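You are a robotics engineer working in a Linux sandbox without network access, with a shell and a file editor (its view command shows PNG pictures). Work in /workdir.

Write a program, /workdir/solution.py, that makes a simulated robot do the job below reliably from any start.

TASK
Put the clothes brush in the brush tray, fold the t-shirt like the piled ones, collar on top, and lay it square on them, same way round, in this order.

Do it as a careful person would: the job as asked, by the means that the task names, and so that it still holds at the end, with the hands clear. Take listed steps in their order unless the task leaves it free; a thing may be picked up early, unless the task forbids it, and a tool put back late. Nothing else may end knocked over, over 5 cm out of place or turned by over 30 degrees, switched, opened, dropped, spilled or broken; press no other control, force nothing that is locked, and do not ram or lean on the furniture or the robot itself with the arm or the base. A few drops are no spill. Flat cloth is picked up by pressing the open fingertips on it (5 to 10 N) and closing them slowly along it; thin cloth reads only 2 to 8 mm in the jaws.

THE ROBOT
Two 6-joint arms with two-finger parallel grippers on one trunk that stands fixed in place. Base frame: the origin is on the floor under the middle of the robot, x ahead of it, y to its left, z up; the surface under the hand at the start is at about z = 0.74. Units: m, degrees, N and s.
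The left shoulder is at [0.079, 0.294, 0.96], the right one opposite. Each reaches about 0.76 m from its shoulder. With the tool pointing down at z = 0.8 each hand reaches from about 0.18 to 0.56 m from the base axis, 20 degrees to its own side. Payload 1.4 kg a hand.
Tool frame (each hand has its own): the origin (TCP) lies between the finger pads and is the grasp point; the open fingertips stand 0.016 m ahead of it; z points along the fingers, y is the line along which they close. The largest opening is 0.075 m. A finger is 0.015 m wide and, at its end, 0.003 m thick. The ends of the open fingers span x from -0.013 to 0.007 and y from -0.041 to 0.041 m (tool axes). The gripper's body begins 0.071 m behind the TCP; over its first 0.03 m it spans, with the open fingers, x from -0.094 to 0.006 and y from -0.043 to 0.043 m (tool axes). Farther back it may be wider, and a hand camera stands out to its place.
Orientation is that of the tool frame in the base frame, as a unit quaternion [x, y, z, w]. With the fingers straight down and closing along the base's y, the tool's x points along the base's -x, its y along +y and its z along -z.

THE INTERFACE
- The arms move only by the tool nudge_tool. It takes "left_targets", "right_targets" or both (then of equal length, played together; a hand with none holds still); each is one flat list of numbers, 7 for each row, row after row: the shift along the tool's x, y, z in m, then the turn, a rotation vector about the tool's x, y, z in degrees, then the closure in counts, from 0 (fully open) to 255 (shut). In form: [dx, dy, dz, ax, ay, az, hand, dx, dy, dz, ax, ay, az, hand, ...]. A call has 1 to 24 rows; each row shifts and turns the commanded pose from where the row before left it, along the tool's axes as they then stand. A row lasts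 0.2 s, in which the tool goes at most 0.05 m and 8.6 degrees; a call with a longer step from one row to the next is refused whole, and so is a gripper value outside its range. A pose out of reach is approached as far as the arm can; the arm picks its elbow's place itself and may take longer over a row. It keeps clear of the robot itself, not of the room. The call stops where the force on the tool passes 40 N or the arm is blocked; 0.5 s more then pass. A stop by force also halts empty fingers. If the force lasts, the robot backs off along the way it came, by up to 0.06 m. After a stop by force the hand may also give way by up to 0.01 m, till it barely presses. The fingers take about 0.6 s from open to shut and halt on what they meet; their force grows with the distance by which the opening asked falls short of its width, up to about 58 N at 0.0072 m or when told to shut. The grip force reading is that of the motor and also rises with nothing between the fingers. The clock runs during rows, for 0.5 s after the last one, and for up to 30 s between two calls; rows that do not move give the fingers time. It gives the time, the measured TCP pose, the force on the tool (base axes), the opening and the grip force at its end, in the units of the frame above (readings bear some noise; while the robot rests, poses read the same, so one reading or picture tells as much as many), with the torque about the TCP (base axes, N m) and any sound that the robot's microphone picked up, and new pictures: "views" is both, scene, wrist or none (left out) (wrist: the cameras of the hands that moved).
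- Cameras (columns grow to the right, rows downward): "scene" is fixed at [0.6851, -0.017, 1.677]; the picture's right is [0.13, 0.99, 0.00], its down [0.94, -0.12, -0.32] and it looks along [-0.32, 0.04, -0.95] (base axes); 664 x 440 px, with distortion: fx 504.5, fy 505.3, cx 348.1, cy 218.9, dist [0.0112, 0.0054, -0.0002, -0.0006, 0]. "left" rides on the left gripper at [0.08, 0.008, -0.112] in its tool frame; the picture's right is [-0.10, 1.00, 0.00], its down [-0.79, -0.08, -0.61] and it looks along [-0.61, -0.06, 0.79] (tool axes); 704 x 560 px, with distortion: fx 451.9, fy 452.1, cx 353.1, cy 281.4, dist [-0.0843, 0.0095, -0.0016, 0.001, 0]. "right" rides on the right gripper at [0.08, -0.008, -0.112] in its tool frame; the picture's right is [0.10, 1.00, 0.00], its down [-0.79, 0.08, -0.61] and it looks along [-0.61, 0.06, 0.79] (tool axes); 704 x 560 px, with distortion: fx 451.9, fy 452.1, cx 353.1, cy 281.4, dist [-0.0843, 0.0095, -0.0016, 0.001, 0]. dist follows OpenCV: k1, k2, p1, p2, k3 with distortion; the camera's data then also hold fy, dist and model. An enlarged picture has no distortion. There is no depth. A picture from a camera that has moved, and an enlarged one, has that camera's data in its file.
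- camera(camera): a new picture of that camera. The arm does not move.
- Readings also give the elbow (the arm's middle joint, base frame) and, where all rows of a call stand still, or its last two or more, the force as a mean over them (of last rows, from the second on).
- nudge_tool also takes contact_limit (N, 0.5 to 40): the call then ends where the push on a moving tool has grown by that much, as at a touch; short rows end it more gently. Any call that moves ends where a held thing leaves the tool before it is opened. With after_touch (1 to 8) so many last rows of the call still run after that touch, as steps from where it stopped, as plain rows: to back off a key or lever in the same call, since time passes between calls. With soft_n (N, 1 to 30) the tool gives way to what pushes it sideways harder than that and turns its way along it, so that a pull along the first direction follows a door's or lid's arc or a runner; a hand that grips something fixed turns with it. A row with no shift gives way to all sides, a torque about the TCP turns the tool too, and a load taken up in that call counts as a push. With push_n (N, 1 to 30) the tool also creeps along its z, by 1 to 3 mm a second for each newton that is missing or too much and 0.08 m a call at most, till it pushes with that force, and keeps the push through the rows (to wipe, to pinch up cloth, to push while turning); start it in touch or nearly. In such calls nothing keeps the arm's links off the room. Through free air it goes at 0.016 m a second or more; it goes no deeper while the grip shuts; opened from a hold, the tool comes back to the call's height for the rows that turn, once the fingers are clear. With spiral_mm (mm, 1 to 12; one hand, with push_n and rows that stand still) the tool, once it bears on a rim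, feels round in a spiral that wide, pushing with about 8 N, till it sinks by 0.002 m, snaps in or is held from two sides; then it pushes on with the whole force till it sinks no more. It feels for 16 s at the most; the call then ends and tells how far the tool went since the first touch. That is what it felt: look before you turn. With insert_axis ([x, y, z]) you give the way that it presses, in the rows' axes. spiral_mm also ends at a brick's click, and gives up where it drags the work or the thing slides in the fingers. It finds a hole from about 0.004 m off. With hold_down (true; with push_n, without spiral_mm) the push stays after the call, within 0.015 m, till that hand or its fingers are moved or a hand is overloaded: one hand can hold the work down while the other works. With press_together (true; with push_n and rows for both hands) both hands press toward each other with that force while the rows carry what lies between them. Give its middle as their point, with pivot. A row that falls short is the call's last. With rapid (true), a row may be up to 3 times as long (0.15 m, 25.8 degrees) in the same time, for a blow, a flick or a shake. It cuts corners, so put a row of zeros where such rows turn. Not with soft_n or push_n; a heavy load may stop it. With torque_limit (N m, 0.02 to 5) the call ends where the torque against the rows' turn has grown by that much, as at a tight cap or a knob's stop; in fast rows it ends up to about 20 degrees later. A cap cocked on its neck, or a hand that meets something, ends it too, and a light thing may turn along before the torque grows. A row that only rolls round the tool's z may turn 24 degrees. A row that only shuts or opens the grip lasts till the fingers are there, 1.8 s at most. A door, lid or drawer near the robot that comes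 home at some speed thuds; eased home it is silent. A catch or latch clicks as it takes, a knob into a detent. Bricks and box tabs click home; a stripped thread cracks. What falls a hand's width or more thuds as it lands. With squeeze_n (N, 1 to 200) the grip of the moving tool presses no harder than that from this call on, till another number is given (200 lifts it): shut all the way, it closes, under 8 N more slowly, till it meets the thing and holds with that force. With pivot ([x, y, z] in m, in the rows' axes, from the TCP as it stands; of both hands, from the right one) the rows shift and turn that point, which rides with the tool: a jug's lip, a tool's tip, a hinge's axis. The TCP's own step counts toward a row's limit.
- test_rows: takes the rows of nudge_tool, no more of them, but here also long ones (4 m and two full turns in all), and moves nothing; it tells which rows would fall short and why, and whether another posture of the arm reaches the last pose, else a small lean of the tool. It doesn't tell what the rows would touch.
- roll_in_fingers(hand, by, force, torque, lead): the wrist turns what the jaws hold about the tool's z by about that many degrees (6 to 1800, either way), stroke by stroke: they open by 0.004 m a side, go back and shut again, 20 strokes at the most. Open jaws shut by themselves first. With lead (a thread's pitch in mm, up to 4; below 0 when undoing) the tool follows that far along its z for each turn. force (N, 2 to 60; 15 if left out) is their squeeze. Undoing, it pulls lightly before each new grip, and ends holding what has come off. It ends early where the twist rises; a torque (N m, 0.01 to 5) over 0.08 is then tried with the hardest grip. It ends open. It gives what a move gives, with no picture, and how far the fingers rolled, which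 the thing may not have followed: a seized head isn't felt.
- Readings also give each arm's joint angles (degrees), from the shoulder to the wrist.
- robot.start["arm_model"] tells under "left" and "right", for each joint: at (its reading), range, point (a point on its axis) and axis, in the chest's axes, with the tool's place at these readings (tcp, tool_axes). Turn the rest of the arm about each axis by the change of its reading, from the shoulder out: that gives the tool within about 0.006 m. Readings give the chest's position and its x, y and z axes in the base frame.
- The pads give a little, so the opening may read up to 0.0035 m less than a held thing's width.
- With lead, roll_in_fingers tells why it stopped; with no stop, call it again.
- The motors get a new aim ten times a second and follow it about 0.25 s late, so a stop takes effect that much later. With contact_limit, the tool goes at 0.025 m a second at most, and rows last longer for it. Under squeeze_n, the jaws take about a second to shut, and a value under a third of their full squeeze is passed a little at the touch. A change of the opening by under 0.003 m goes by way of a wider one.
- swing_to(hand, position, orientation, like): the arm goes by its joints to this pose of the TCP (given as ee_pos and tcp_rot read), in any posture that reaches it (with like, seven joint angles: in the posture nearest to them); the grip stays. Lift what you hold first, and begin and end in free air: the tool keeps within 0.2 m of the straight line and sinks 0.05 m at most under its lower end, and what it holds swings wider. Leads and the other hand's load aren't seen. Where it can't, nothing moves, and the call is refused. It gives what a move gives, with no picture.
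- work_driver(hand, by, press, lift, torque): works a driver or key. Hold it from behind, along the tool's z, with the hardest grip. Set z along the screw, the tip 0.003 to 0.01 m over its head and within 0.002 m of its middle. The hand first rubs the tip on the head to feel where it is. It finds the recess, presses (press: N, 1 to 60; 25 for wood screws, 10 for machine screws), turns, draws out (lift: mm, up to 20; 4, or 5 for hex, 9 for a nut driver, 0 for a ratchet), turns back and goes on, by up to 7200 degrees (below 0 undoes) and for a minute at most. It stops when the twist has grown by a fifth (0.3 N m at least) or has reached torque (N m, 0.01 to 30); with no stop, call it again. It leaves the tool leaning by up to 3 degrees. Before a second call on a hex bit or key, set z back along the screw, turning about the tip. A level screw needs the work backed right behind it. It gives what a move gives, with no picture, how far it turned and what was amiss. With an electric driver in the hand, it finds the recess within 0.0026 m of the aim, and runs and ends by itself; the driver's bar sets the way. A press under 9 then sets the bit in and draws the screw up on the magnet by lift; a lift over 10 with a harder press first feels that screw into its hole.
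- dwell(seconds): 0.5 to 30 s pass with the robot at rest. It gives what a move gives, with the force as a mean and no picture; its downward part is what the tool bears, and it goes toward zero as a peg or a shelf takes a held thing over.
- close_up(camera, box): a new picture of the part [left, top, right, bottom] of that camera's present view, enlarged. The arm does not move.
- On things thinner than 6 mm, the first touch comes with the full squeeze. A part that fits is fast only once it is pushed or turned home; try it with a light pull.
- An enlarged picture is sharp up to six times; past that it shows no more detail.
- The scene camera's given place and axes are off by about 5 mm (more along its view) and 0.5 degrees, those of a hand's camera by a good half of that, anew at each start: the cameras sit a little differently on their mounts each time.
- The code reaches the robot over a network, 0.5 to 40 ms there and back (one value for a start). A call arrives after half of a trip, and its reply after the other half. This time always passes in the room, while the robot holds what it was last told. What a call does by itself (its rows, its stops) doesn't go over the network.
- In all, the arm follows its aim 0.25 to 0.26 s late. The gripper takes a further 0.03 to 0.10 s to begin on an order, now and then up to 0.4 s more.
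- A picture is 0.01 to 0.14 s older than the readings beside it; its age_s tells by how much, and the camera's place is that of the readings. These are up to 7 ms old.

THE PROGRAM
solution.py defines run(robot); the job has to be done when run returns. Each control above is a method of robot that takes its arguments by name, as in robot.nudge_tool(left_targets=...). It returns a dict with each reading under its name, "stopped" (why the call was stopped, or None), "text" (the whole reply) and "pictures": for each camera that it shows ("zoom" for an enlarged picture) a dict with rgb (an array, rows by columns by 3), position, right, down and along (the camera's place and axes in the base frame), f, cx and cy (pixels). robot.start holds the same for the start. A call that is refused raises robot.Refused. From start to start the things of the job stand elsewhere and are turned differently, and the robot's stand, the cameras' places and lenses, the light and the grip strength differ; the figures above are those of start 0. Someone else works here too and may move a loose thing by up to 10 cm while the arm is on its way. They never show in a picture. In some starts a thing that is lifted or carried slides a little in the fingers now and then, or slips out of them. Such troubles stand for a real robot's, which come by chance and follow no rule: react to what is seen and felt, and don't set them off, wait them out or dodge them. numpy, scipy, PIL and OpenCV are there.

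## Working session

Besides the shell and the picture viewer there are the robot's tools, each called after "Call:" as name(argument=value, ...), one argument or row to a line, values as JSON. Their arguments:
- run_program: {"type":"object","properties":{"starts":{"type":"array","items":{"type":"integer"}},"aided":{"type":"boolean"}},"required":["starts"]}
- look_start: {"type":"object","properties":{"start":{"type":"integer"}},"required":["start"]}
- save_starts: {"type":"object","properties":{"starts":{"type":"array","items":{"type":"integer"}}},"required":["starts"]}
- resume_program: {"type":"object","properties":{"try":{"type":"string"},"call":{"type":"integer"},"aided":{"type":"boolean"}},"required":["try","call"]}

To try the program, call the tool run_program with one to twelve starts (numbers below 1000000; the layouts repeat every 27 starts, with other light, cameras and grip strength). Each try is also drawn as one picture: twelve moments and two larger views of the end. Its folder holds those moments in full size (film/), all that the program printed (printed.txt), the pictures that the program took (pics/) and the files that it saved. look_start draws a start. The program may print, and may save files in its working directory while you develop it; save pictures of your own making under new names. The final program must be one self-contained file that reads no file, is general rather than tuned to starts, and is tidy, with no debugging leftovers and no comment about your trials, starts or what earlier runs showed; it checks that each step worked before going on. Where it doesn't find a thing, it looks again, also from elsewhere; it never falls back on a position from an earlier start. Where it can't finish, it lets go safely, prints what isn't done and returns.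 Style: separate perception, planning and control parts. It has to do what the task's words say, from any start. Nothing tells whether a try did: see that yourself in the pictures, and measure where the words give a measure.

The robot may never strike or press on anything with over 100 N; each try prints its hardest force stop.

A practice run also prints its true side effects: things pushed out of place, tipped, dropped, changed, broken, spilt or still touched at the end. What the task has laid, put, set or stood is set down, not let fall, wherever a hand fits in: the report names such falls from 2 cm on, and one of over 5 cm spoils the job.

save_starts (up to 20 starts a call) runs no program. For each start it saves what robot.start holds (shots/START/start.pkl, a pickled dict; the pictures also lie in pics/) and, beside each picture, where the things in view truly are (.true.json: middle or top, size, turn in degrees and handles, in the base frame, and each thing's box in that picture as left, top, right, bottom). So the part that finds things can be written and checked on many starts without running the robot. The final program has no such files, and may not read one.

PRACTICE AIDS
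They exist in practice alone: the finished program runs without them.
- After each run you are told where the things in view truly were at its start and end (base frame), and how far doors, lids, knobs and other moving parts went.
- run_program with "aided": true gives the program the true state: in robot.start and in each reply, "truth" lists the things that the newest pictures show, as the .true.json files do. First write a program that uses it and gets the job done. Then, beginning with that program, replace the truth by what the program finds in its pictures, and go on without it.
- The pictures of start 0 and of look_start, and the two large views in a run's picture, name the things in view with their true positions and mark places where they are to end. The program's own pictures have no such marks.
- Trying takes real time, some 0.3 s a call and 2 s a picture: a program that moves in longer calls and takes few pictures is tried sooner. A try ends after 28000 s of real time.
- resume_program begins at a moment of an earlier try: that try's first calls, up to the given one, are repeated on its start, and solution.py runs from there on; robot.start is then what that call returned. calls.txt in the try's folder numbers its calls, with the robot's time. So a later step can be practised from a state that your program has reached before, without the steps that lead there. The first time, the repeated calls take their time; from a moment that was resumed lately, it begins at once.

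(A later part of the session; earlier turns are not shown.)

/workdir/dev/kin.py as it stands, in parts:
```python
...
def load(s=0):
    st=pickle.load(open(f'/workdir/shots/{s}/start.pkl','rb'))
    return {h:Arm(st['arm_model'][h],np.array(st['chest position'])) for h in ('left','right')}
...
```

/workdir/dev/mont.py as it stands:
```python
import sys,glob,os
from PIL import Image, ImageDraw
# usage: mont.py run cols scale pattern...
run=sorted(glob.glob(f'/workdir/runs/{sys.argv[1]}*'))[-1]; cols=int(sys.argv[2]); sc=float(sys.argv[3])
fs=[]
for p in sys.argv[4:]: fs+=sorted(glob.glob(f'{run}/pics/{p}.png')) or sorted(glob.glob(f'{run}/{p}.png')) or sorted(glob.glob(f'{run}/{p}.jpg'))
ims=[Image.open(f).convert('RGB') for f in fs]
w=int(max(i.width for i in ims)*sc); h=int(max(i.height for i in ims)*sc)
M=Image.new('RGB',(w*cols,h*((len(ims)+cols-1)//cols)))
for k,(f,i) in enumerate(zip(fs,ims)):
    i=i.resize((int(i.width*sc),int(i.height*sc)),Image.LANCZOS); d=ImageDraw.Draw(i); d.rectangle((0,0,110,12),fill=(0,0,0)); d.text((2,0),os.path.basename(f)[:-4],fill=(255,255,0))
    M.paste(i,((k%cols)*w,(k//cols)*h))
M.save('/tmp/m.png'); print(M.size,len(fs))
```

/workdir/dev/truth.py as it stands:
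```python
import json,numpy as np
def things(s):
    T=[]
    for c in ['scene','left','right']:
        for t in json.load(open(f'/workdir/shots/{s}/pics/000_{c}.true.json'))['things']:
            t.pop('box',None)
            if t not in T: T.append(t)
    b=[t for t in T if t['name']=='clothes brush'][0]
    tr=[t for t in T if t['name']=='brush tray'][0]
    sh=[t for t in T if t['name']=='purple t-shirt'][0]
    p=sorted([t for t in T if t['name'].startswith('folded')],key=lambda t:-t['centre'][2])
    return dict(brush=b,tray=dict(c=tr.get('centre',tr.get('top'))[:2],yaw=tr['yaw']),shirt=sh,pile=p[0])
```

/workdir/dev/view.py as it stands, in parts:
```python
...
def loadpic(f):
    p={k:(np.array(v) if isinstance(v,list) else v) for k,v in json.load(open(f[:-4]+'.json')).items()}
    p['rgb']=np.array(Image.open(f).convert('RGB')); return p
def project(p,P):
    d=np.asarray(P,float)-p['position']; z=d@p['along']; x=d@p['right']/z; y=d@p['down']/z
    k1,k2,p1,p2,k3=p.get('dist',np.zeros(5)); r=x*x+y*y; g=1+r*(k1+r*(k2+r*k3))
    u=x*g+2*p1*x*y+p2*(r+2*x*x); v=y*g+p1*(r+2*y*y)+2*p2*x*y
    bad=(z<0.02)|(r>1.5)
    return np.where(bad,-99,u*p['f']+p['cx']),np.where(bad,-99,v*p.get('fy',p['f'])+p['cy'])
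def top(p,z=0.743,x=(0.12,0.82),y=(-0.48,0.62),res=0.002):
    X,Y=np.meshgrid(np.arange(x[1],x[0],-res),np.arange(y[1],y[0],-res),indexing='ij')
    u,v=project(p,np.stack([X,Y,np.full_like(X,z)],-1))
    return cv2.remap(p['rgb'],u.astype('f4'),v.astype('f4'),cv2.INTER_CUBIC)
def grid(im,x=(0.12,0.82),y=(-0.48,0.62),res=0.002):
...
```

```bash
cd /workdir; python3 - <<'E'
import sys; sys.path.insert(0,'dev')
from truth import things
import pickle, numpy as np
for s in range(27):
    t=things(s); st=pickle.load(open(f'shots/{s}/start.pkl','rb'))
    p=st['pictures']['scene']
    print(s,'sh',t['shirt']['own_corners'][0][0],t['shirt']['centre'][1],'br',t['brush']['centre'][:2],t['brush']['yaw'],'tr',t['tray']['c'],t['tray']['yaw'],'pile',t['pile']['centre'][:2],t['pile']['yaw'],'cam',np.round(p['position'],2),round(p['f']), st['left_ee_pos'], st['right_ee_pos'])
E
```

```text
0 sh 0.209 0.24 br [0.47, 0.14] -25.0 tr [0.613, -0.196] -108.0 pile [0.334, -0.216] -90.0 cam [ 0.69 -0.02  1.68] 504 [0.3429, 0.1959, 0.9525] [0.3239, -0.0799, 0.9531]
1 sh 0.209 0.19 br [0.468, 0.094] -19.0 tr [0.635, -0.279] -98.0 pile [0.329, -0.237] -92.0 cam [ 0.71 -0.21  1.7 ] 460 [0.3094, 0.1316, 0.9525] [0.3151, -0.1157, 0.9978]
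2 sh 0.209 0.19 br [0.47, 0.09] -25.0 tr [0.589, -0.301] -92.0 pile [0.335, -0.249] -89.0 cam [ 0.61 -0.27  1.7 ] 442 [0.3511, 0.1848, 0.9525] [0.3231, -0.0888, 0.9526]
3 sh 0.209 0.24 br [0.47, 0.14] -25.0 tr [0.628, -0.176] -86.0 pile [0.327, -0.21] -87.0 cam [ 0.66 -0.19  1.65] 447 [0.342, 0.1996, 0.9524] [0.268, -0.0501, 0.9528]
4 sh 0.259 0.19 br [0.52, 0.09] -25.0 tr [0.721, -0.203] -82.0 pile [0.378, -0.247] -90.0 cam [ 0.23 -0.08  1.67] 606 [0.2967, 0.1563, 0.9901] [0.3237, -0.0882, 0.9528]
5 sh 0.209 0.24 br [0.464, 0.153] 2.0 tr [0.603, -0.209] -98.0 pile [0.333, -0.22] -91.0 cam [ 0.7  -0.09  2.03] 606 [0.343, 0.1983, 0.9523] [0.2693, -0.0498, 0.9524]
6 sh 0.209 0.14 br [0.47, 0.04] -25.0 tr [0.574, -0.296] -81.0 pile [0.333, -0.331] -92.0 cam [ 0.72 -0.2   2.04] 606 [0.3176, 0.1045, 0.9527] [0.3136, -0.1148, 0.9808]
7 sh 0.259 0.19 br [0.517, 0.097] -12.0 tr [0.658, -0.208] -121.0 pile [0.383, -0.24] -88.0 cam [0.35 0.06 1.69] 447 [0.2838, 0.18, 1.0055] [0.2665, -0.0642, 1.0007]
8 sh 0.209 0.14 br [0.467, 0.062] 0.0 tr [0.658, -0.272] -99.0 pile [0.332, -0.261] -92.0 cam [ 0.68 -0.3   1.69] 438 [0.3147, 0.1119, 0.9835] [0.3225, -0.0872, 0.9527]
9 sh 0.209 0.14 br [0.471, 0.044] -23.0 tr [0.601, -0.259] -54.0 pile [0.334, -0.316] -90.0 cam [ 0.38 -0.05  1.72] 576 [0.2922, 0.1656, 1.0069] [0.3045, -0.1372, 0.9954]
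10 sh 0.209 0.19 br [0.47, 0.09] -25.0 tr [0.685, -0.241] -52.0 pile [0.333, -0.254] -89.0 cam [ 0.7  -0.18  1.73] 438 [0.3005, 0.1459, 1.0194] [0.3259, -0.0769, 0.9528]
11 sh 0.209 0.19 br [0.462, 0.094] -26.0 tr [0.587, -0.259] -108.0 pile [0.334, -0.263] -91.0 cam [ 0.56 -0.38  1.66] 438 [0.2923, 0.1615, 1.0182] [0.3268, -0.0726, 0.9525]
12 sh 0.209 0.24 br [0.47, 0.14] -25.0 tr [0.592, -0.197] -90.0 pile [0.331, -0.204] -93.0 cam [ 0.63 -0.25  1.64] 446 [0.3576, 0.2394, 0.9526] [0.3206, -0.0937, 0.9528]
13 sh 0.209 0.14 br [0.47, 0.04] -25.0 tr [0.586, -0.294] -65.0 pile [0.327, -0.315] -89.0 cam [ 0.18 -0.07  1.68] 606 [0.3515, 0.183, 0.9526] [0.3146, -0.1158, 0.9525]
14 sh 0.209 0.24 br [0.465, 0.134] 5.0 tr [0.595, -0.227] -72.0 pile [0.334, -0.216] -90.0 cam [0.67 0.04 1.68] 606 [0.3239, 0.227, 1.0039] [0.2707, -0.0375, 0.9527]
15 sh 0.209 0.24 br [0.47, 0.14] -25.0 tr [0.569, -0.2] -95.0 pile [0.334, -0.216] -90.0 cam [ 0.54 -0.4   1.98] 606 [0.288, 0.1738, 1.0189] [0.2711, -0.0492, 0.9523]
16 sh 0.209 0.14 br [0.47, 0.037] -14.0 tr [0.659, -0.282] -106.0 pile [0.331, -0.314] -88.0 cam [ 0.2  -0.06  1.69] 585 [0.348, 0.1912, 0.9523] [0.3208, -0.0967, 0.9527]
17 sh 0.209 0.14 br [0.47, 0.04] -25.0 tr [0.644, -0.334] -93.0 pile [0.331, -0.301] -89.0 cam [ 0.5  -0.26  1.75] 426 [0.3098, 0.1255, 0.9975] [0.3056, -0.1345, 1.0124]
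18 sh 0.209 0.24 br [0.47, 0.14] -25.0 tr [0.621, -0.244] -101.0 pile [0.333, -0.228] -91.0 cam [ 0.4  -0.48  2.  ] 606 [0.2923, 0.1655, 1.0032] [0.2717, -0.0438, 0.9913]
19 sh 0.209 0.19 br [0.47, 0.09] -25.0 tr [0.588, -0.279] -65.0 pile [0.326, -0.256] -90.0 cam [ 0.43 -0.21  1.72] 453 [0.3324, 0.2168, 0.9523] [0.2624, -0.0803, 0.9996]
20 sh 0.259 0.19 br [0.52, 0.09] -25.0 tr [0.643, -0.305] -102.0 pile [0.375, -0.238] -89.0 cam [0.73 0.04 1.69] 606 [0.346, 0.1917, 0.9527] [0.3115, -0.121, 0.9527]
21 sh 0.209 0.24 br [0.468, 0.157] -9.0 tr [0.556, -0.198] -83.0 pile [0.328, -0.216] -92.0 cam [ 0.21 -0.02  1.67] 606 [0.3029, 0.2569, 1.0036] [0.2672, -0.0616, 0.9928]
22 sh 0.209 0.24 br [0.464, 0.131] -13.0 tr [0.62, -0.167] -99.0 pile [0.334, -0.216] -90.0 cam [0.57 0.06 1.69] 606 [0.3336, 0.2107, 0.9528] [0.2705, -0.0504, 1.0045]
23 sh 0.209 0.14 br [0.472, 0.038] -12.0 tr [0.662, -0.302] -90.0 pile [0.334, -0.242] -88.0 cam [ 0.6  -0.06  1.74] 606 [0.3118, 0.12, 0.9938] [0.3146, -0.1156, 0.9523]
24 sh 0.259 0.19 br [0.52, 0.09] -25.0 tr [0.629, -0.244] -82.0 pile [0.384, -0.266] -90.0 cam [0.38 0.09 1.69] 426 [0.3274, 0.2247, 0.952] [0.3269, -0.0733, 0.9527]
25 sh 0.259 0.19 br [0.522, 0.094] -7.0 tr [0.623, -0.269] -96.0 pile [0.377, -0.251] -89.0 cam [ 0.44 -0.3   1.69] 453 [0.3008, 0.1458, 1.0077] [0.2624, -0.0746, 1.0085]
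26 sh 0.209 0.24 br [0.47, 0.14] -25.0 tr [0.596, -0.259] -93.0 pile [0.334, -0.216] -90.0 cam [ 0.38 -0.13  1.73] 446 [0.3492, 0.2519, 0.9839] [0.2684, -0.0501, 0.9527]
```

View /workdir/runs/020_start0/film.png

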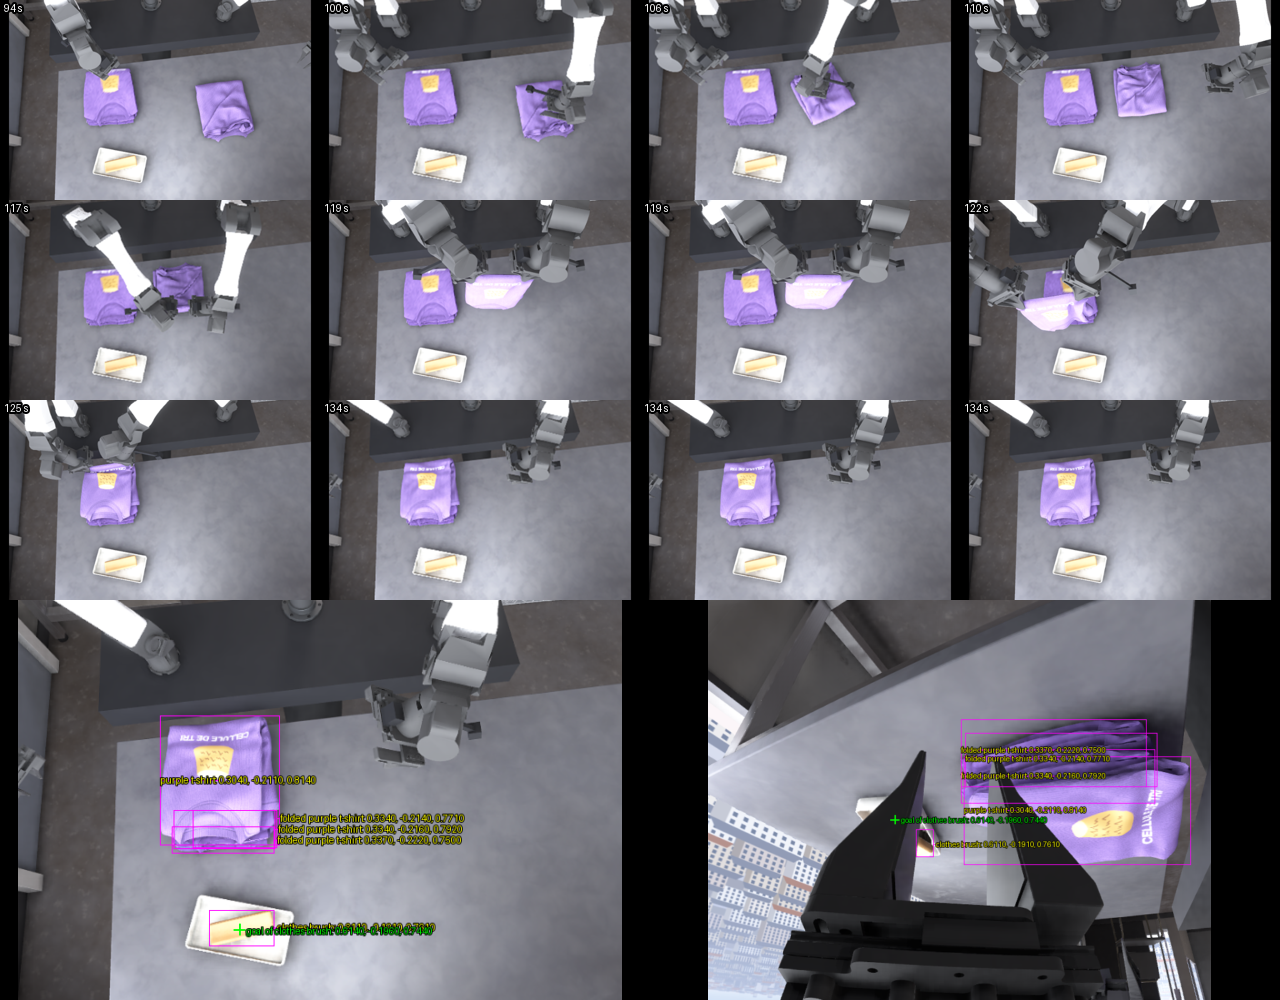

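```bash
cd /workdir; ls runs/009_start0/pics runs/018_start0/pics | grep png | tr '\n' ' '; python3 dev/mont.py 020 4 0.55 '089_*' '090_*' '09[234]_left' '09[234]_right' '099_zoom' '100_left'
```

```text
017_scene.png 018_left.png 019_left.png 021_scene.png 026_scene.png 027_left.png 028_left.png 030_scene.png 035_scene.png 058_scene.png 061_left.png 061_right.png 063_left.png 063_right.png 064_left.png 064_right.png 064_scene.png 065_left.png 065_right.png 065_scene.png 068_scene.png 069_zoom.png 070_left.png (1548, 924) 12
```

View /tmp/m.png

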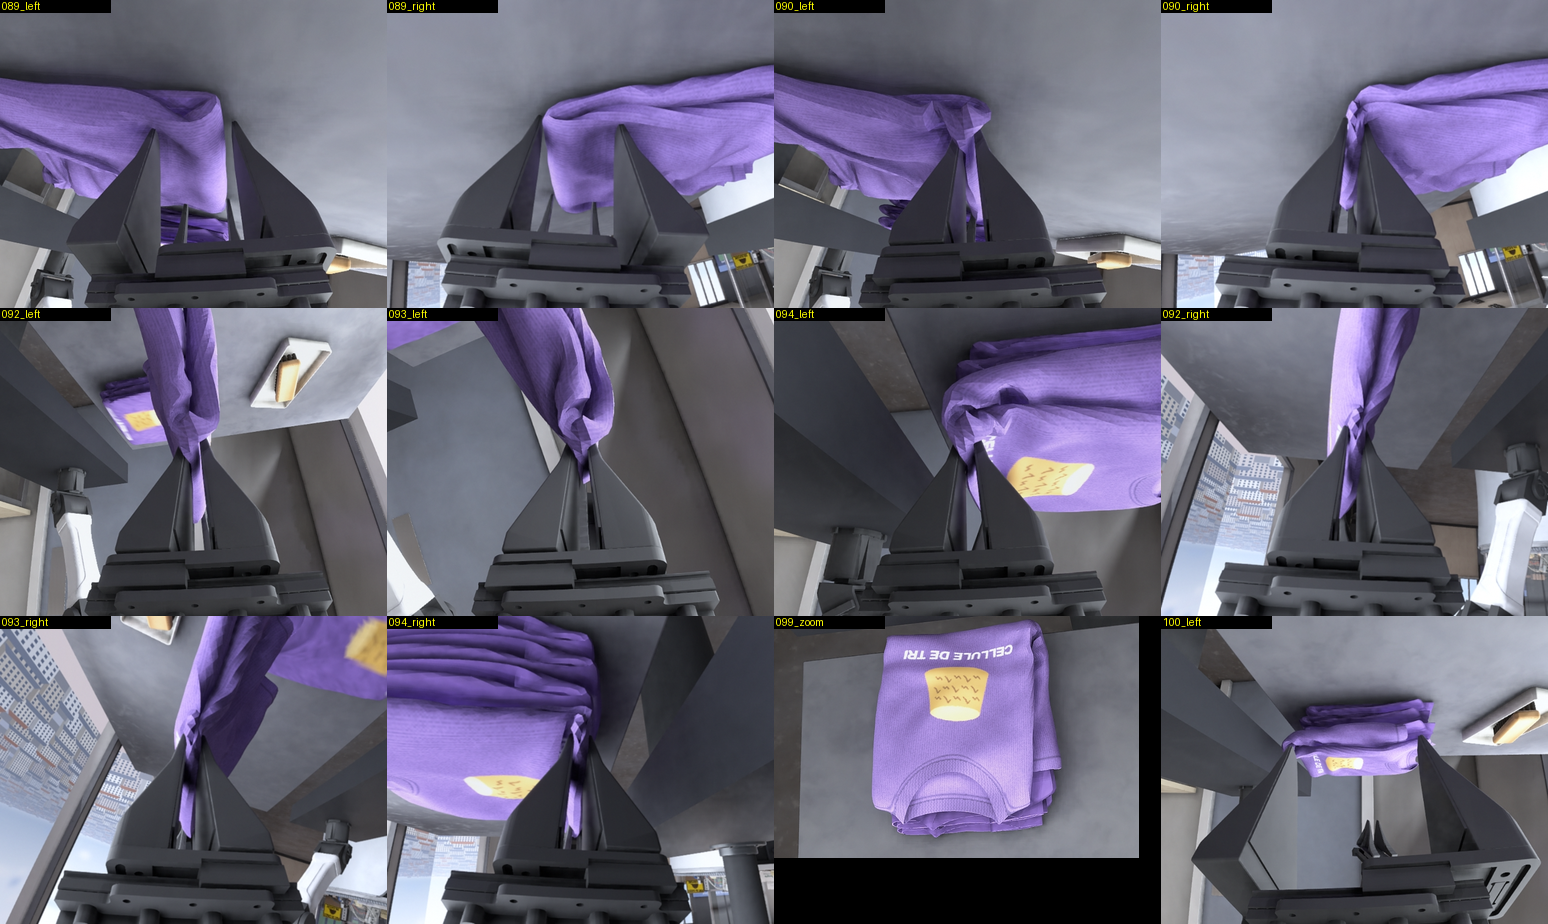

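```bash
cd /workdir; for r in 004 005 006; do echo "=========== $r"; cat runs/${r}_start0/solution.py | tail -25; done; cat dev/r1.py | head -40; cat runs/020_start0/calls.txt | head -14 | cut -c1-200
```

```text
=========== 004
import numpy as np, time, os, pickle
from scipy.spatial.transform import Rotation as Rot
def show(r,tag):
    print(tag, r['clock'], r['stopped'])
    for h in ('left','right'):
        print('  ',h, r.get(h+'_ee_pos'), r.get(h+'_tcp_rot'), r.get(h+'_contact_force'), r.get(h+'_finger_gap'))
def run(robot):
    print(os.getcwd(), os.listdir('.'), os.path.exists('/workdir/dev/kin.py'))
    print(robot.start.keys()); print(robot.start.get('truth'))
    print([m for m in dir(robot) if not m.startswith('_')])
    t=time.time()
    r=robot.nudge_tool(left_targets=[0,0.04,0,0,0,0,0]*6,right_targets=[0,-0.04,0,0,0,0,0]*6,views='both'); show(r,'a'); print(r['text']); print(r.keys(), time.time()-t)
    t=time.time()
    for i in range(3):
        r=robot.nudge_tool(left_targets=[0,0,0,0,0,0,0]*2,right_targets=[0,0,0,0,0,0,0]*2); show(r,'still'); print(time.time()-t)
    for i in range(5):
        r=robot.nudge_tool(left_targets=[0,0,0.002,0,0,0,0],right_targets=[0,0,0.002,0,0,0,0]); show(r,'small'); print(time.time()-t)
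    r=robot.nudge_tool(right_targets=[0,-0.04,0,0,0,0,0]*5,views='both'); show(r,'b')
    r=robot.close_up(camera='scene',box=[140,130,310,300]); print(r.keys(), {k:v for k,v in r['pictures']['zoom'].items() if k!='rgb'}, r['pictures']['zoom']['rgb'].shape)
    print(time.time()-t)
    r=robot.close_up(camera='scene',box=[400,270,640,420])
    r=robot.test_rows(left_targets=[-0.5,0,0,0,0,0,0]); print(r)
    r=robot.dwell(seconds=5); show(r,'dwell'); print(time.time()-t)
=========== 005
import sys; sys.path.insert(0,'/workdir/dev')
from lib import *
def run(robot):
    g=Rig(robot)
    T={}
    for t in g.truth: T.setdefault(t['name'],t)
    b=T['clothes brush']; tr=T['brush tray']
    c=V(*b['centre'])+[0,0,0.006]
    def G(yaw): return rot(UP,yaw)@rot([1,0,0],20)@rot([0,1,0],-25)@DOWN
    R=G(b['yaw']); print(R[:,2], g.arm['right'].ik(c,R))
    g.move(left=[(V(0.25,0.45,0.95),)])
    g.move(right=[(c+[0,0,0.12]-0.03*R[:,2],R),(c-0.05*R[:,2],)],views='both')
    g.move(right=[(c,)],step=0.02,views='both')
    g.move(right=[(None,None,255),(None,),(None,),(None,),(None,)],squeeze_n=15,views='both')
    g.move(right=[(c+[0,0,0.08],)],step=0.02,views='both'); print(g.truth[0])
    p=V(*tr['top'])+[0,0,0.0175+0.006]; yaw=tr['yaw']+10
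    R2=G(yaw); print(g.arm['right'].ik(p,R2))
    g.move(right=[(V(0.55,-0.05,0.87),G((yaw+b['yaw'])/2)),(p+[0,0,0.06],R2)],views='both'); print(g.truth[0])
    g.move(right=[(p-[0,0,0.01],)],step=0.01,contact_limit=4,views='both'); print(g.truth[0])
    g.move(right=[(None,None,counts(0.062))],hold=3)
    g.move(right=[(g.h['right'].aim-0.05*R2[:,2]+[0,0,0.03],),(V(0.35,-0.2,0.95),tool(0))],views='both'); print(g.truth[0])
=========== 006
import sys; sys.path.insert(0,'/workdir/dev')
from lib import *
def run(robot):
    g=Rig(robot,(0,counts(0.062)))
    L,Rr=g.h['left'],g.h['right']
    g.move(right=[(V(0.45,-0.2,0.92),tool(0,10))])
    op=counts(0.04)
    RL=tool(-30,35); RR=tool(0,0)
    tipL=V(0.575,-0.028,0.742); tipR=V(0.232,0.056,0.742)
    pL=tipL-0.016*RL[:,2]; pR=tipR-0.016*RR[:,2]
    g.move(left=[(pL+[0,0,0.1],RL,op),(pL+[0,0,0.02],)],right=[(V(0.25,-0.05,0.9),RR,op),(pR+[0,0,0.1],),(pR+[0,0,0.02],)],views='both')
    g.move('push',left=[(None,)]*6,right=[(None,)]*6,push_n=6,views='wrist')
    g.move('close',left=[(None,None,op+(255-op)*k/6) for k in range(1,7)]+[(None,)]*2,right=[(None,None,op+(255-op)*k/6) for k in range(1,7)]+[(None,)]*2,push_n=6,views='both')
    g.shirt()
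    g.move('lift',left=[(L.aim+[0,0.02,0.06],)],right=[(Rr.aim+[0,0.01,0.04],)],step=0.02,views='both')
    g.shirt()
from kin import *
from truth import things
A=load(); a=A['right']
def best(p,yaws,leans=(0,15,30,45,60,70)):
    for side in range(0,60,5):
        for lean in leans:
            for yaw in yaws:
                for sg in ((1,-1) if side else (1,)):
                    q,e=a.ik(p,tool(yaw,lean,sg*side),it=20)
                    if e<1e-3: return yaw,lean,sg*side
for s in (0,1,3,4,7,8,10,16,17,23):
    t=things(s); b=t['brush']; tr=t['tray']
    print(s,'brush',b['centre'],b['yaw'],best(np.array(b['centre'])+[0,0,0.008],[b['yaw']]),'tray',tr,best(np.r_[tr['c'],0.77],[tr['yaw']+d+k for d in (-10,0,10) for k in (0,180)]),flush=True)
1 2.0 s nudge_tool
2 4.5 s nudge_tool
3 5.6 s nudge_tool
4 8.9 s nudge_tool
5 10.3 s nudge_tool
6 13.0 s nudge_tool
7 14.0 s nudge_tool
8 15.5 s nudge_tool
9 16.5 s nudge_tool
10 19.6 s nudge_tool
11 21.4 s nudge_tool
12 21.4 s camera
13 25.1 s nudge_tool
14 28.2 s nudge_tool
```

```bash
cd /workdir; python3 - <<'E'
import pickle, numpy as np
st=pickle.load(open('shots/0/start.pkl','rb'))
for k,v in st.items():
    if k not in('pictures',): print(k, str(v)[:1500])
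print({k:(v if k!='rgb' else v.shape) for k,v in st['pictures']['left'].items()})
E
```

```text
stopped None
text clock: 0.0
left_ee_pos: [0.3429, 0.1959, 0.9525]
left_tcp_rot: [0.005, 1.0, -0.005, 0.002]
left_contact_force: [-0.8, 1.1, -0.2]
left_ft_torque: [0.0, -0.02, 0.01]
left_finger_gap: 0.0753
left_grasp_force: 0.0
left_joint angles: [17.5, 15.4, 0.0, 93.2, 71.0, 89.5, 16.9]
left_elbow: [0.1484, 0.2733, 1.2149]
right_ee_pos: [0.3239, -0.0799, 0.9531]
right_tcp_rot: [-0.003, 1.0, 0.006, 0.001]
right_contact_force: [-0.9, -0.3, -0.2]
right_ft_torque: [0.01, -0.01, -0.02]
right_finger_gap: 0.075
right_grasp_force: 0.0
right_joint angles: [35.4, 23.4, 0.0, 82.4, 73.8, 89.5, 34.9]
right_elbow: [0.1612, -0.2268, 1.1997]
chest position: [0.0, 0.0, 0.9599]
chest axes: [[1.0, 0.0, 0.0], [0.0, 1.0, 0.0], [0.0, 0.0, 1.0]]
clock 0.0
left_ee_pos [0.3429, 0.1959, 0.9525]
left_tcp_rot [0.005, 1.0, -0.005, 0.002]
left_contact_force [-0.8, 1.1, -0.2]
left_ft_torque [0.0, -0.02, 0.01]
left_finger_gap 0.0753
left_grasp_force 0.0
left_joint angles [17.5, 15.4, 0.0, 93.2, 71.0, 89.5, 16.9]
left_elbow [0.1484, 0.2733, 1.2149]
right_ee_pos [0.3239, -0.0799, 0.9531]
right_tcp_rot [-0.003, 1.0, 0.006, 0.001]
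right_contact_force [-0.9, -0.3, -0.2]
right_ft_torque [0.01, -0.01, -0.02]
right_finger_gap 0.075
right_grasp_force 0.0
right_joint angles [35.4, 23.4, 0.0, 82.4, 73.8, 89.5, 34.9]
right_elbow [0.1612, -0.2268, 1.1997]
chest position [0.0, 0.0, 0.9599]
chest axes [[1.0, 0.0, 0.0], [0.0, 1.0, 0.0], [0.0, 0.0, 1.0]]
arm_model {'left': {'at': [17.51, 15.42, 0.0, 93.24, 70.98, 89.53, 16.94], 'range': [[-148.0, 173.0], [-88.0, 118.0], [0.0, 0.0], [2.0, 175.0], [-88.0, 88.0], [2.0, 178.0], [-118.0, 118.0]], 'point': [[0.06, 0.3, -0.0409], [0.0791, 0.294, 0.0], [0.0791, 0.294, 0.0], [0.146, 0.2728, 0.2545], [0.3857, 0.1972, 0.233], [0.4238, 0.1852, 0.1592], [0.3863, 0.1968, 0.1237]], 'axis': [[0.0, 0.0, -1.0], [0.3008, 0.9537, 0.0], [0.0, 0.0, 0.0], [0.3008, 0.9537, 0.0], [0.3008, 0.9537, 0.0], [0.9537, -0.3008, 0.0065], [-0.0037, 0.0098, 0.9999]], 'slides': [False, False, False, False, False, False, False], 'tcp': [0.3428, 0.1959, -0.0075], 'tool_axes': [[-0.9999, 0.01, -0.0038], [0.01, 0.9999, -0.0098], [0.0037, -0.0098, -0.9999]]}, 'right': {'at': [35.39, 23.39, 0.0, 82.41, 73.76, 89.51, 34.95], 'range': [[-148.0, 173.0], [-88.0, 118.0], [0.0, 0.0], [2.0, 175.0], [-88.0, 88.0], [2.0, 178.0], [-118.0, 118.0]], 'point': [[0.06, -0.3, -0.0409], [0.0763, -0.2884, 0.0], [0.0763, -0.2884, 0.0], [0.1617, -0.2277, 0.2423], [0.3673, -0.0817, 0.2333], [0.3999, -0.0585, 0.1596], [0.3678, -0.081, 0.124]], 'axis': [[0.0, 0.0, 1.0], [-0.5791, 0.8153, 0.0], [0.0, 0.0, 0.0], [-0.5791, 0.8153, 0.0], [-0.5791, 0.8153, 0.0], [-0.8152, -0.5791, -0.0076], [0.0013, 0.0114, -0.9999]], 'slides': [False, False, False, False, False, False, False], 'tcp': [0.3239, -0.0799, -0.007], 'tool_axes': [[-1.0, -0.0077, -0.0013], [-0.0077, 0.9999, 0.0114], [0.0013, 0.0114, -0.9999]]}}
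{'position': array([0.2622, 0.2052, 1.0633]), 'right': array([ 0.1074,  0.9942, -0.0095]), 'down': array([ 0.783 , -0.0786,  0.617 ]), 'along': array([ 0.6127, -0.0738, -0.7868]), 'f': 451.9, 'cx': 353.1, 'cy': 281.4, 'fy': 452.1, 'dist': array([-0.0843,  0.0095, -0.0016,  0.001 ,  0.    ]), 'model': 'radial', 'age_s': 0.046, 'rgb': (560, 704, 3)}
```

```bash
cd /workdir; cat > /tmp/g.py <<'E'
import sys; sys.path.insert(0,'/workdir/dev')
from view import *
import itertools
def mask(p,hand,gap):
    s=1 if hand=='left' else -1
    q=dict(p); q['position']=np.array([0.08,0.008*s,-0.112]); 
    q['right']=np.array([-0.1*s,0.995,0]); q['down']=np.array([-0.79,-0.08*s,-0.61]); q['along']=np.array([-0.61,-0.06*s,0.79])
    im=p['rgb'].copy()
    parts=[]
    for sg in (-1,1):
        pts=[(x,sg*(gap/2+t),0.016) for x in (-0.013,0.007) for t in (0,0.003)]+[(x,sg*(gap/2+t),-0.055) for x in (-0.035,0.012) for t in (0,0.028)]+[(x,sg*(gap/2+t),-0.075) for x in (-0.06,0.006) for t in (-0.005,0.028)]
        parts.append(pts)
    parts.append([(x,y,z) for x in (-0.09,0.006) for y in (-0.05,0.05) for z in (-0.066,-0.09)])
    for pts in parts:
        u,v=project(q,np.array(pts)); ok=u>-99
        h=cv2.convexHull(np.stack([u[ok],v[ok]],1).astype('i4')); cv2.polylines(im,[h],True,(255,255,0),1)
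    return im
L=[('runs/020_start0/pics/089_left.png','left',0.045),('runs/020_start0/pics/089_right.png','right',0.045),('runs/020_start0/pics/093_left.png','left',0.0066),('runs/020_start0/pics/100_left.png','left',0.075)]
ims=[mask(loadpic(f),h,g) for f,h,g in L]
Image.fromarray(np.vstack([np.hstack(ims[:2]),np.hstack(ims[2:])])).save('/tmp/m.png')
E
python3 /tmp/g.py
```

```text
(no output)
```

View /tmp/m.png

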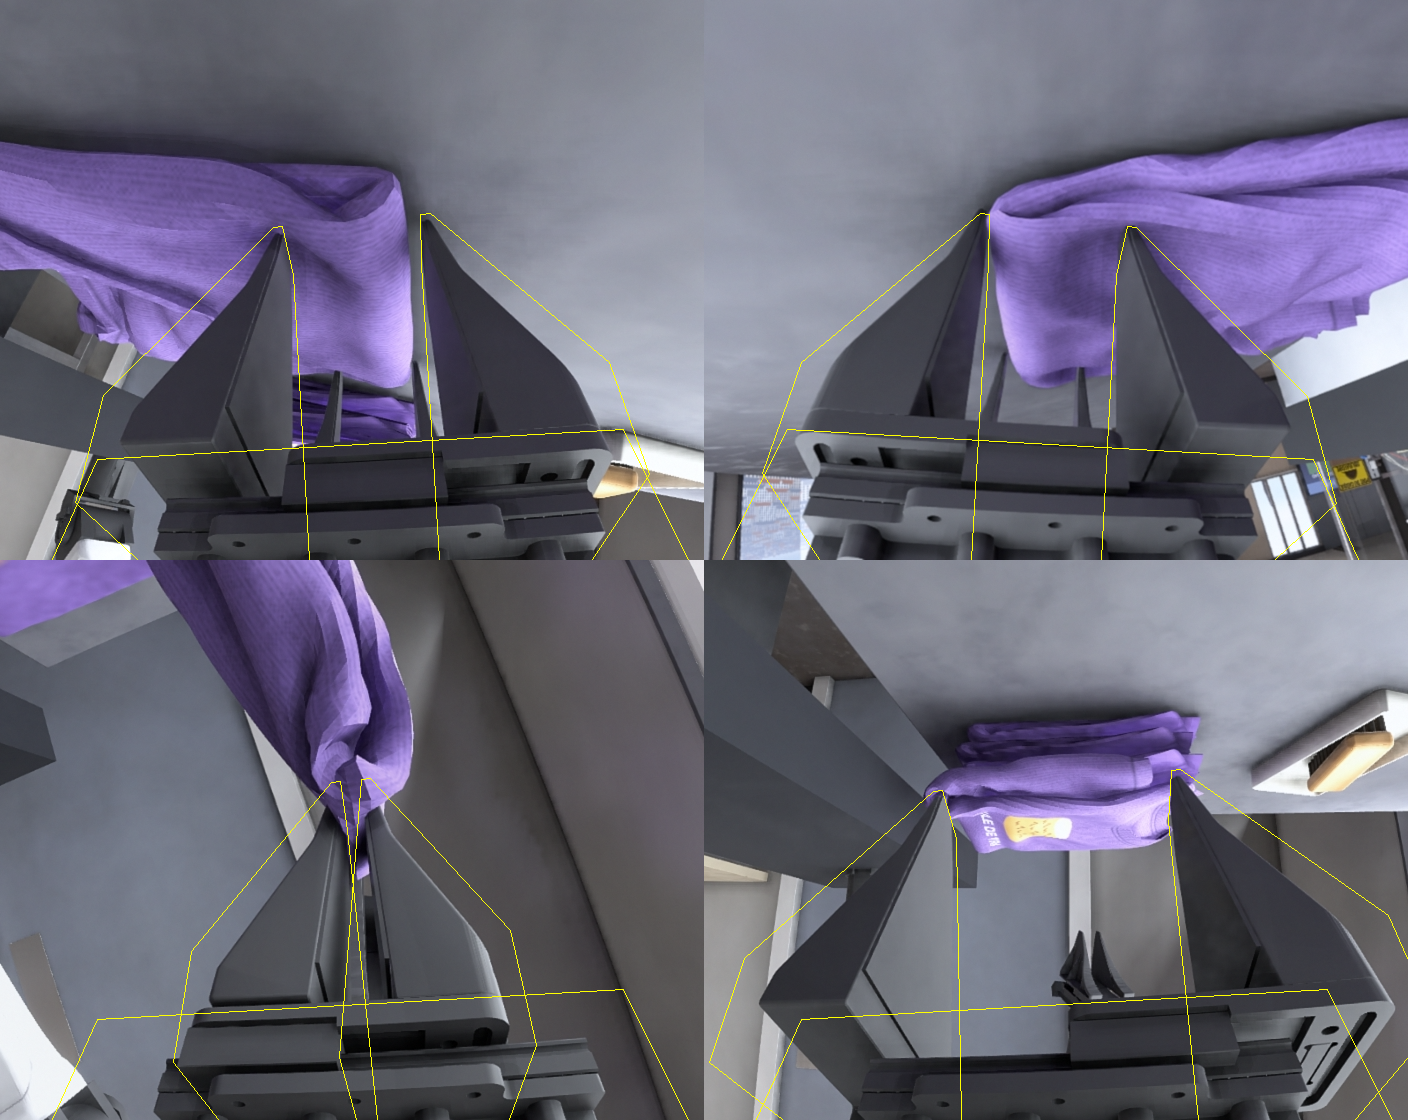

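```bash
cd /workdir; ls runs/013_start0/pics | grep png | tr '\n' ' '; python3 - <<'E'
import sys; sys.path.insert(0,'dev')
from view import *
fs=['runs/009_start0/pics/017_scene.png','runs/009_start0/pics/026_scene.png','runs/009_start0/pics/035_scene.png']+sorted(glob.glob('runs/013_start0/pics/*scene.png'))[1:]+['runs/018_start0/pics/068_scene.png']
x=(0.15,0.75);y=(-0.08,0.56);res=0.0013
ims=[grid(top(loadpic(f),x=x,y=y,res=res),x=x,y=y,res=res) for f in fs[:6]]
Image.fromarray(np.vstack([np.hstack(ims[:3]),np.hstack(ims[3:])])).save('/tmp/m.png')
E
cat runs/009_start0/printed.txt | cut -c1-420
```

```text
037_scene.png 039_left.png 040_left.png 042_left.png 046_scene.png 047_zoom.png 049_left.png 050_left.png 052_left.png 056_scene.png 057_zoom.png    SHIRT {'centre': [0.468, 0.232, 0.742], 'corners': [[0.593, 0.505, 0.742], [0.212, 0.415, 0.742], [0.215, 0.05, 0.742], [0.593, -0.04, 0.742]], 'top_z': 0.75, 'own_corners': [[0.215, 0.05, 0.742], [0.212, 0.415, 0.742], [0.593, 0.505, 0.742], [0.593, -0.04, 0.742]], 'lies_open': 1.0, 'neck': [0.688, 0.23, 0.742]}
[2] above t=25.1 real=9 stop=None
      left [ 0.547 -0.013  0.765] err [-4. -1.  0.] ang 1.5 F [-1.  -1.2  1.8] gap 0.035 gf 0.1
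[3] close t=28.2 real=36 stop=None
      left [ 0.558 -0.018  0.761] err [ 7. -6. -3.] ang 2.0 F [0.1 0.5 7.8] gap 0.0022 gf 58.6
   SHIRT {'centre': [0.472, 0.224, 0.742], 'corners': [[0.597, 0.496, 0.742], [0.217, 0.41, 0.742], [0.214, 0.045, 0.742], [0.607, -0.027, 0.754]], 'top_z': 0.76, 'own_corners': [[0.214, 0.045, 0.742], [0.217, 0.41, 0.742], [0.597, 0.496, 0.742], [0.589, -0.042, 0.758]], 'lies_open': 1.0, 'neck': [0.692, 0.22, 0.742]}
[5] arc t=31.5 real=68 stop=None
      left [0.561 0.24  0.769] err [-14.   1.  -8.] ang 2.3 F [-5.6  0.9  0.9] gap 0.0022 gf 58.0
   SHIRT {'centre': [0.471, 0.255, 0.745], 'corners': [[0.597, 0.496, 0.742], [0.217, 0.41, 0.742], [0.215, 0.106, 0.751], [0.689, 0.135, 0.746]], 'top_z': 0.766, 'own_corners': [[0.216, 0.119, 0.747], [0.217, 0.41, 0.742], [0.597, 0.496, 0.742], [0.598, 0.266, 0.758]], 'lies_open': 0.79, 'neck': [0.692, 0.22, 0.742]}
[6] open t=37.2 real=102 stop=None
      left [0.564 0.241 0.769] err [-11.   2.  -8.] ang 1.0 F [-2.6  0.3  0.8] gap 0.025 gf 0.1
[7] up t=40.0 real=112 stop=None
      left [0.342 0.484 0.942] err [-9.  4. -9.] ang 1.7 F [ 1.2 -0.5 -1.9] gap 0.025 gf 0.2
   SHIRT {'centre': [0.471, 0.255, 0.745], 'corners': [[0.597, 0.496, 0.741], [0.217, 0.41, 0.742], [0.215, 0.106, 0.751], [0.689, 0.135, 0.745]], 'top_z': 0.767, 'own_corners': [[0.216, 0.119, 0.747], [0.217, 0.41, 0.742], [0.597, 0.496, 0.741], [0.595, 0.272, 0.761]], 'lies_open': 0.8, 'neck': [0.692, 0.22, 0.742]}
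[9] above t=42.4 real=119 stop=None
      left [0.548 0.469 0.761] err [-12.   3.  -5.] ang 1.1 F [-0.3 -0.5  2.1] gap 0.0352 gf 0.0
[10] close t=45.1 real=136 stop=None
      left [0.555 0.469 0.759] err [-5.  3. -6.] ang 1.0 F [4.8 0.7 7.7] gap 0.0019 gf 58.0
   SHIRT {'centre': [0.471, 0.264, 0.745], 'corners': [[0.602, 0.484, 0.75], [0.211, 0.41, 0.742], [0.221, 0.106, 0.751], [0.692, 0.151, 0.744]], 'top_z': 0.769, 'own_corners': [[0.221, 0.12, 0.747], [0.211, 0.41, 0.742], [0.582, 0.498, 0.752], [0.592, 0.287, 0.762]], 'lies_open': 0.79, 'neck': [0.693, 0.236, 0.742]}
[12] arc t=48.6 real=163 stop=None
      left [0.57  0.208 0.773] err [-5.  3. -4.] ang 2.8 F [ 0.  -0.3  2.4] gap 0.002 gf 57.9
   SHIRT {'centre': [0.474, 0.233, 0.748], 'corners': [[0.685, 0.331, 0.749], [0.263, 0.397, 0.742], [0.22, 0.108, 0.751], [0.693, 0.151, 0.744]], 'top_z': 0.777, 'own_corners': [[0.221, 0.121, 0.747], [0.263, 0.397, 0.742], [0.597, 0.208, 0.777], [0.592, 0.282, 0.762]], 'lies_open': 0.56, 'neck': [0.693, 0.237, 0.742]}
[13] open t=49.7 real=168 stop=None
      left [0.572 0.207 0.772] err [-2.  1. -5.] ang 1.2 F [ 1.2 -0.3  1.6] gap 0.0248 gf 0.0
[14] up t=52.6 real=176 stop=None
      left [0.349 0.478 0.941] err [-1. -2. -9.] ang 1.4 F [ 0.8  1.1 -2.3] gap 0.0248 gf 0.0
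   SHIRT {'centre': [0.474, 0.232, 0.748], 'corners': [[0.685, 0.332, 0.747], [0.264, 0.396, 0.742], [0.22, 0.108, 0.751], [0.693, 0.151, 0.744]], 'top_z': 0.776, 'own_corners': [[0.221, 0.121, 0.747], [0.264, 0.396, 0.742], [0.613, 0.188, 0.763], [0.592, 0.284, 0.76]], 'lies_open': 0.56, 'neck': [0.693, 0.237, 0.742]}
```

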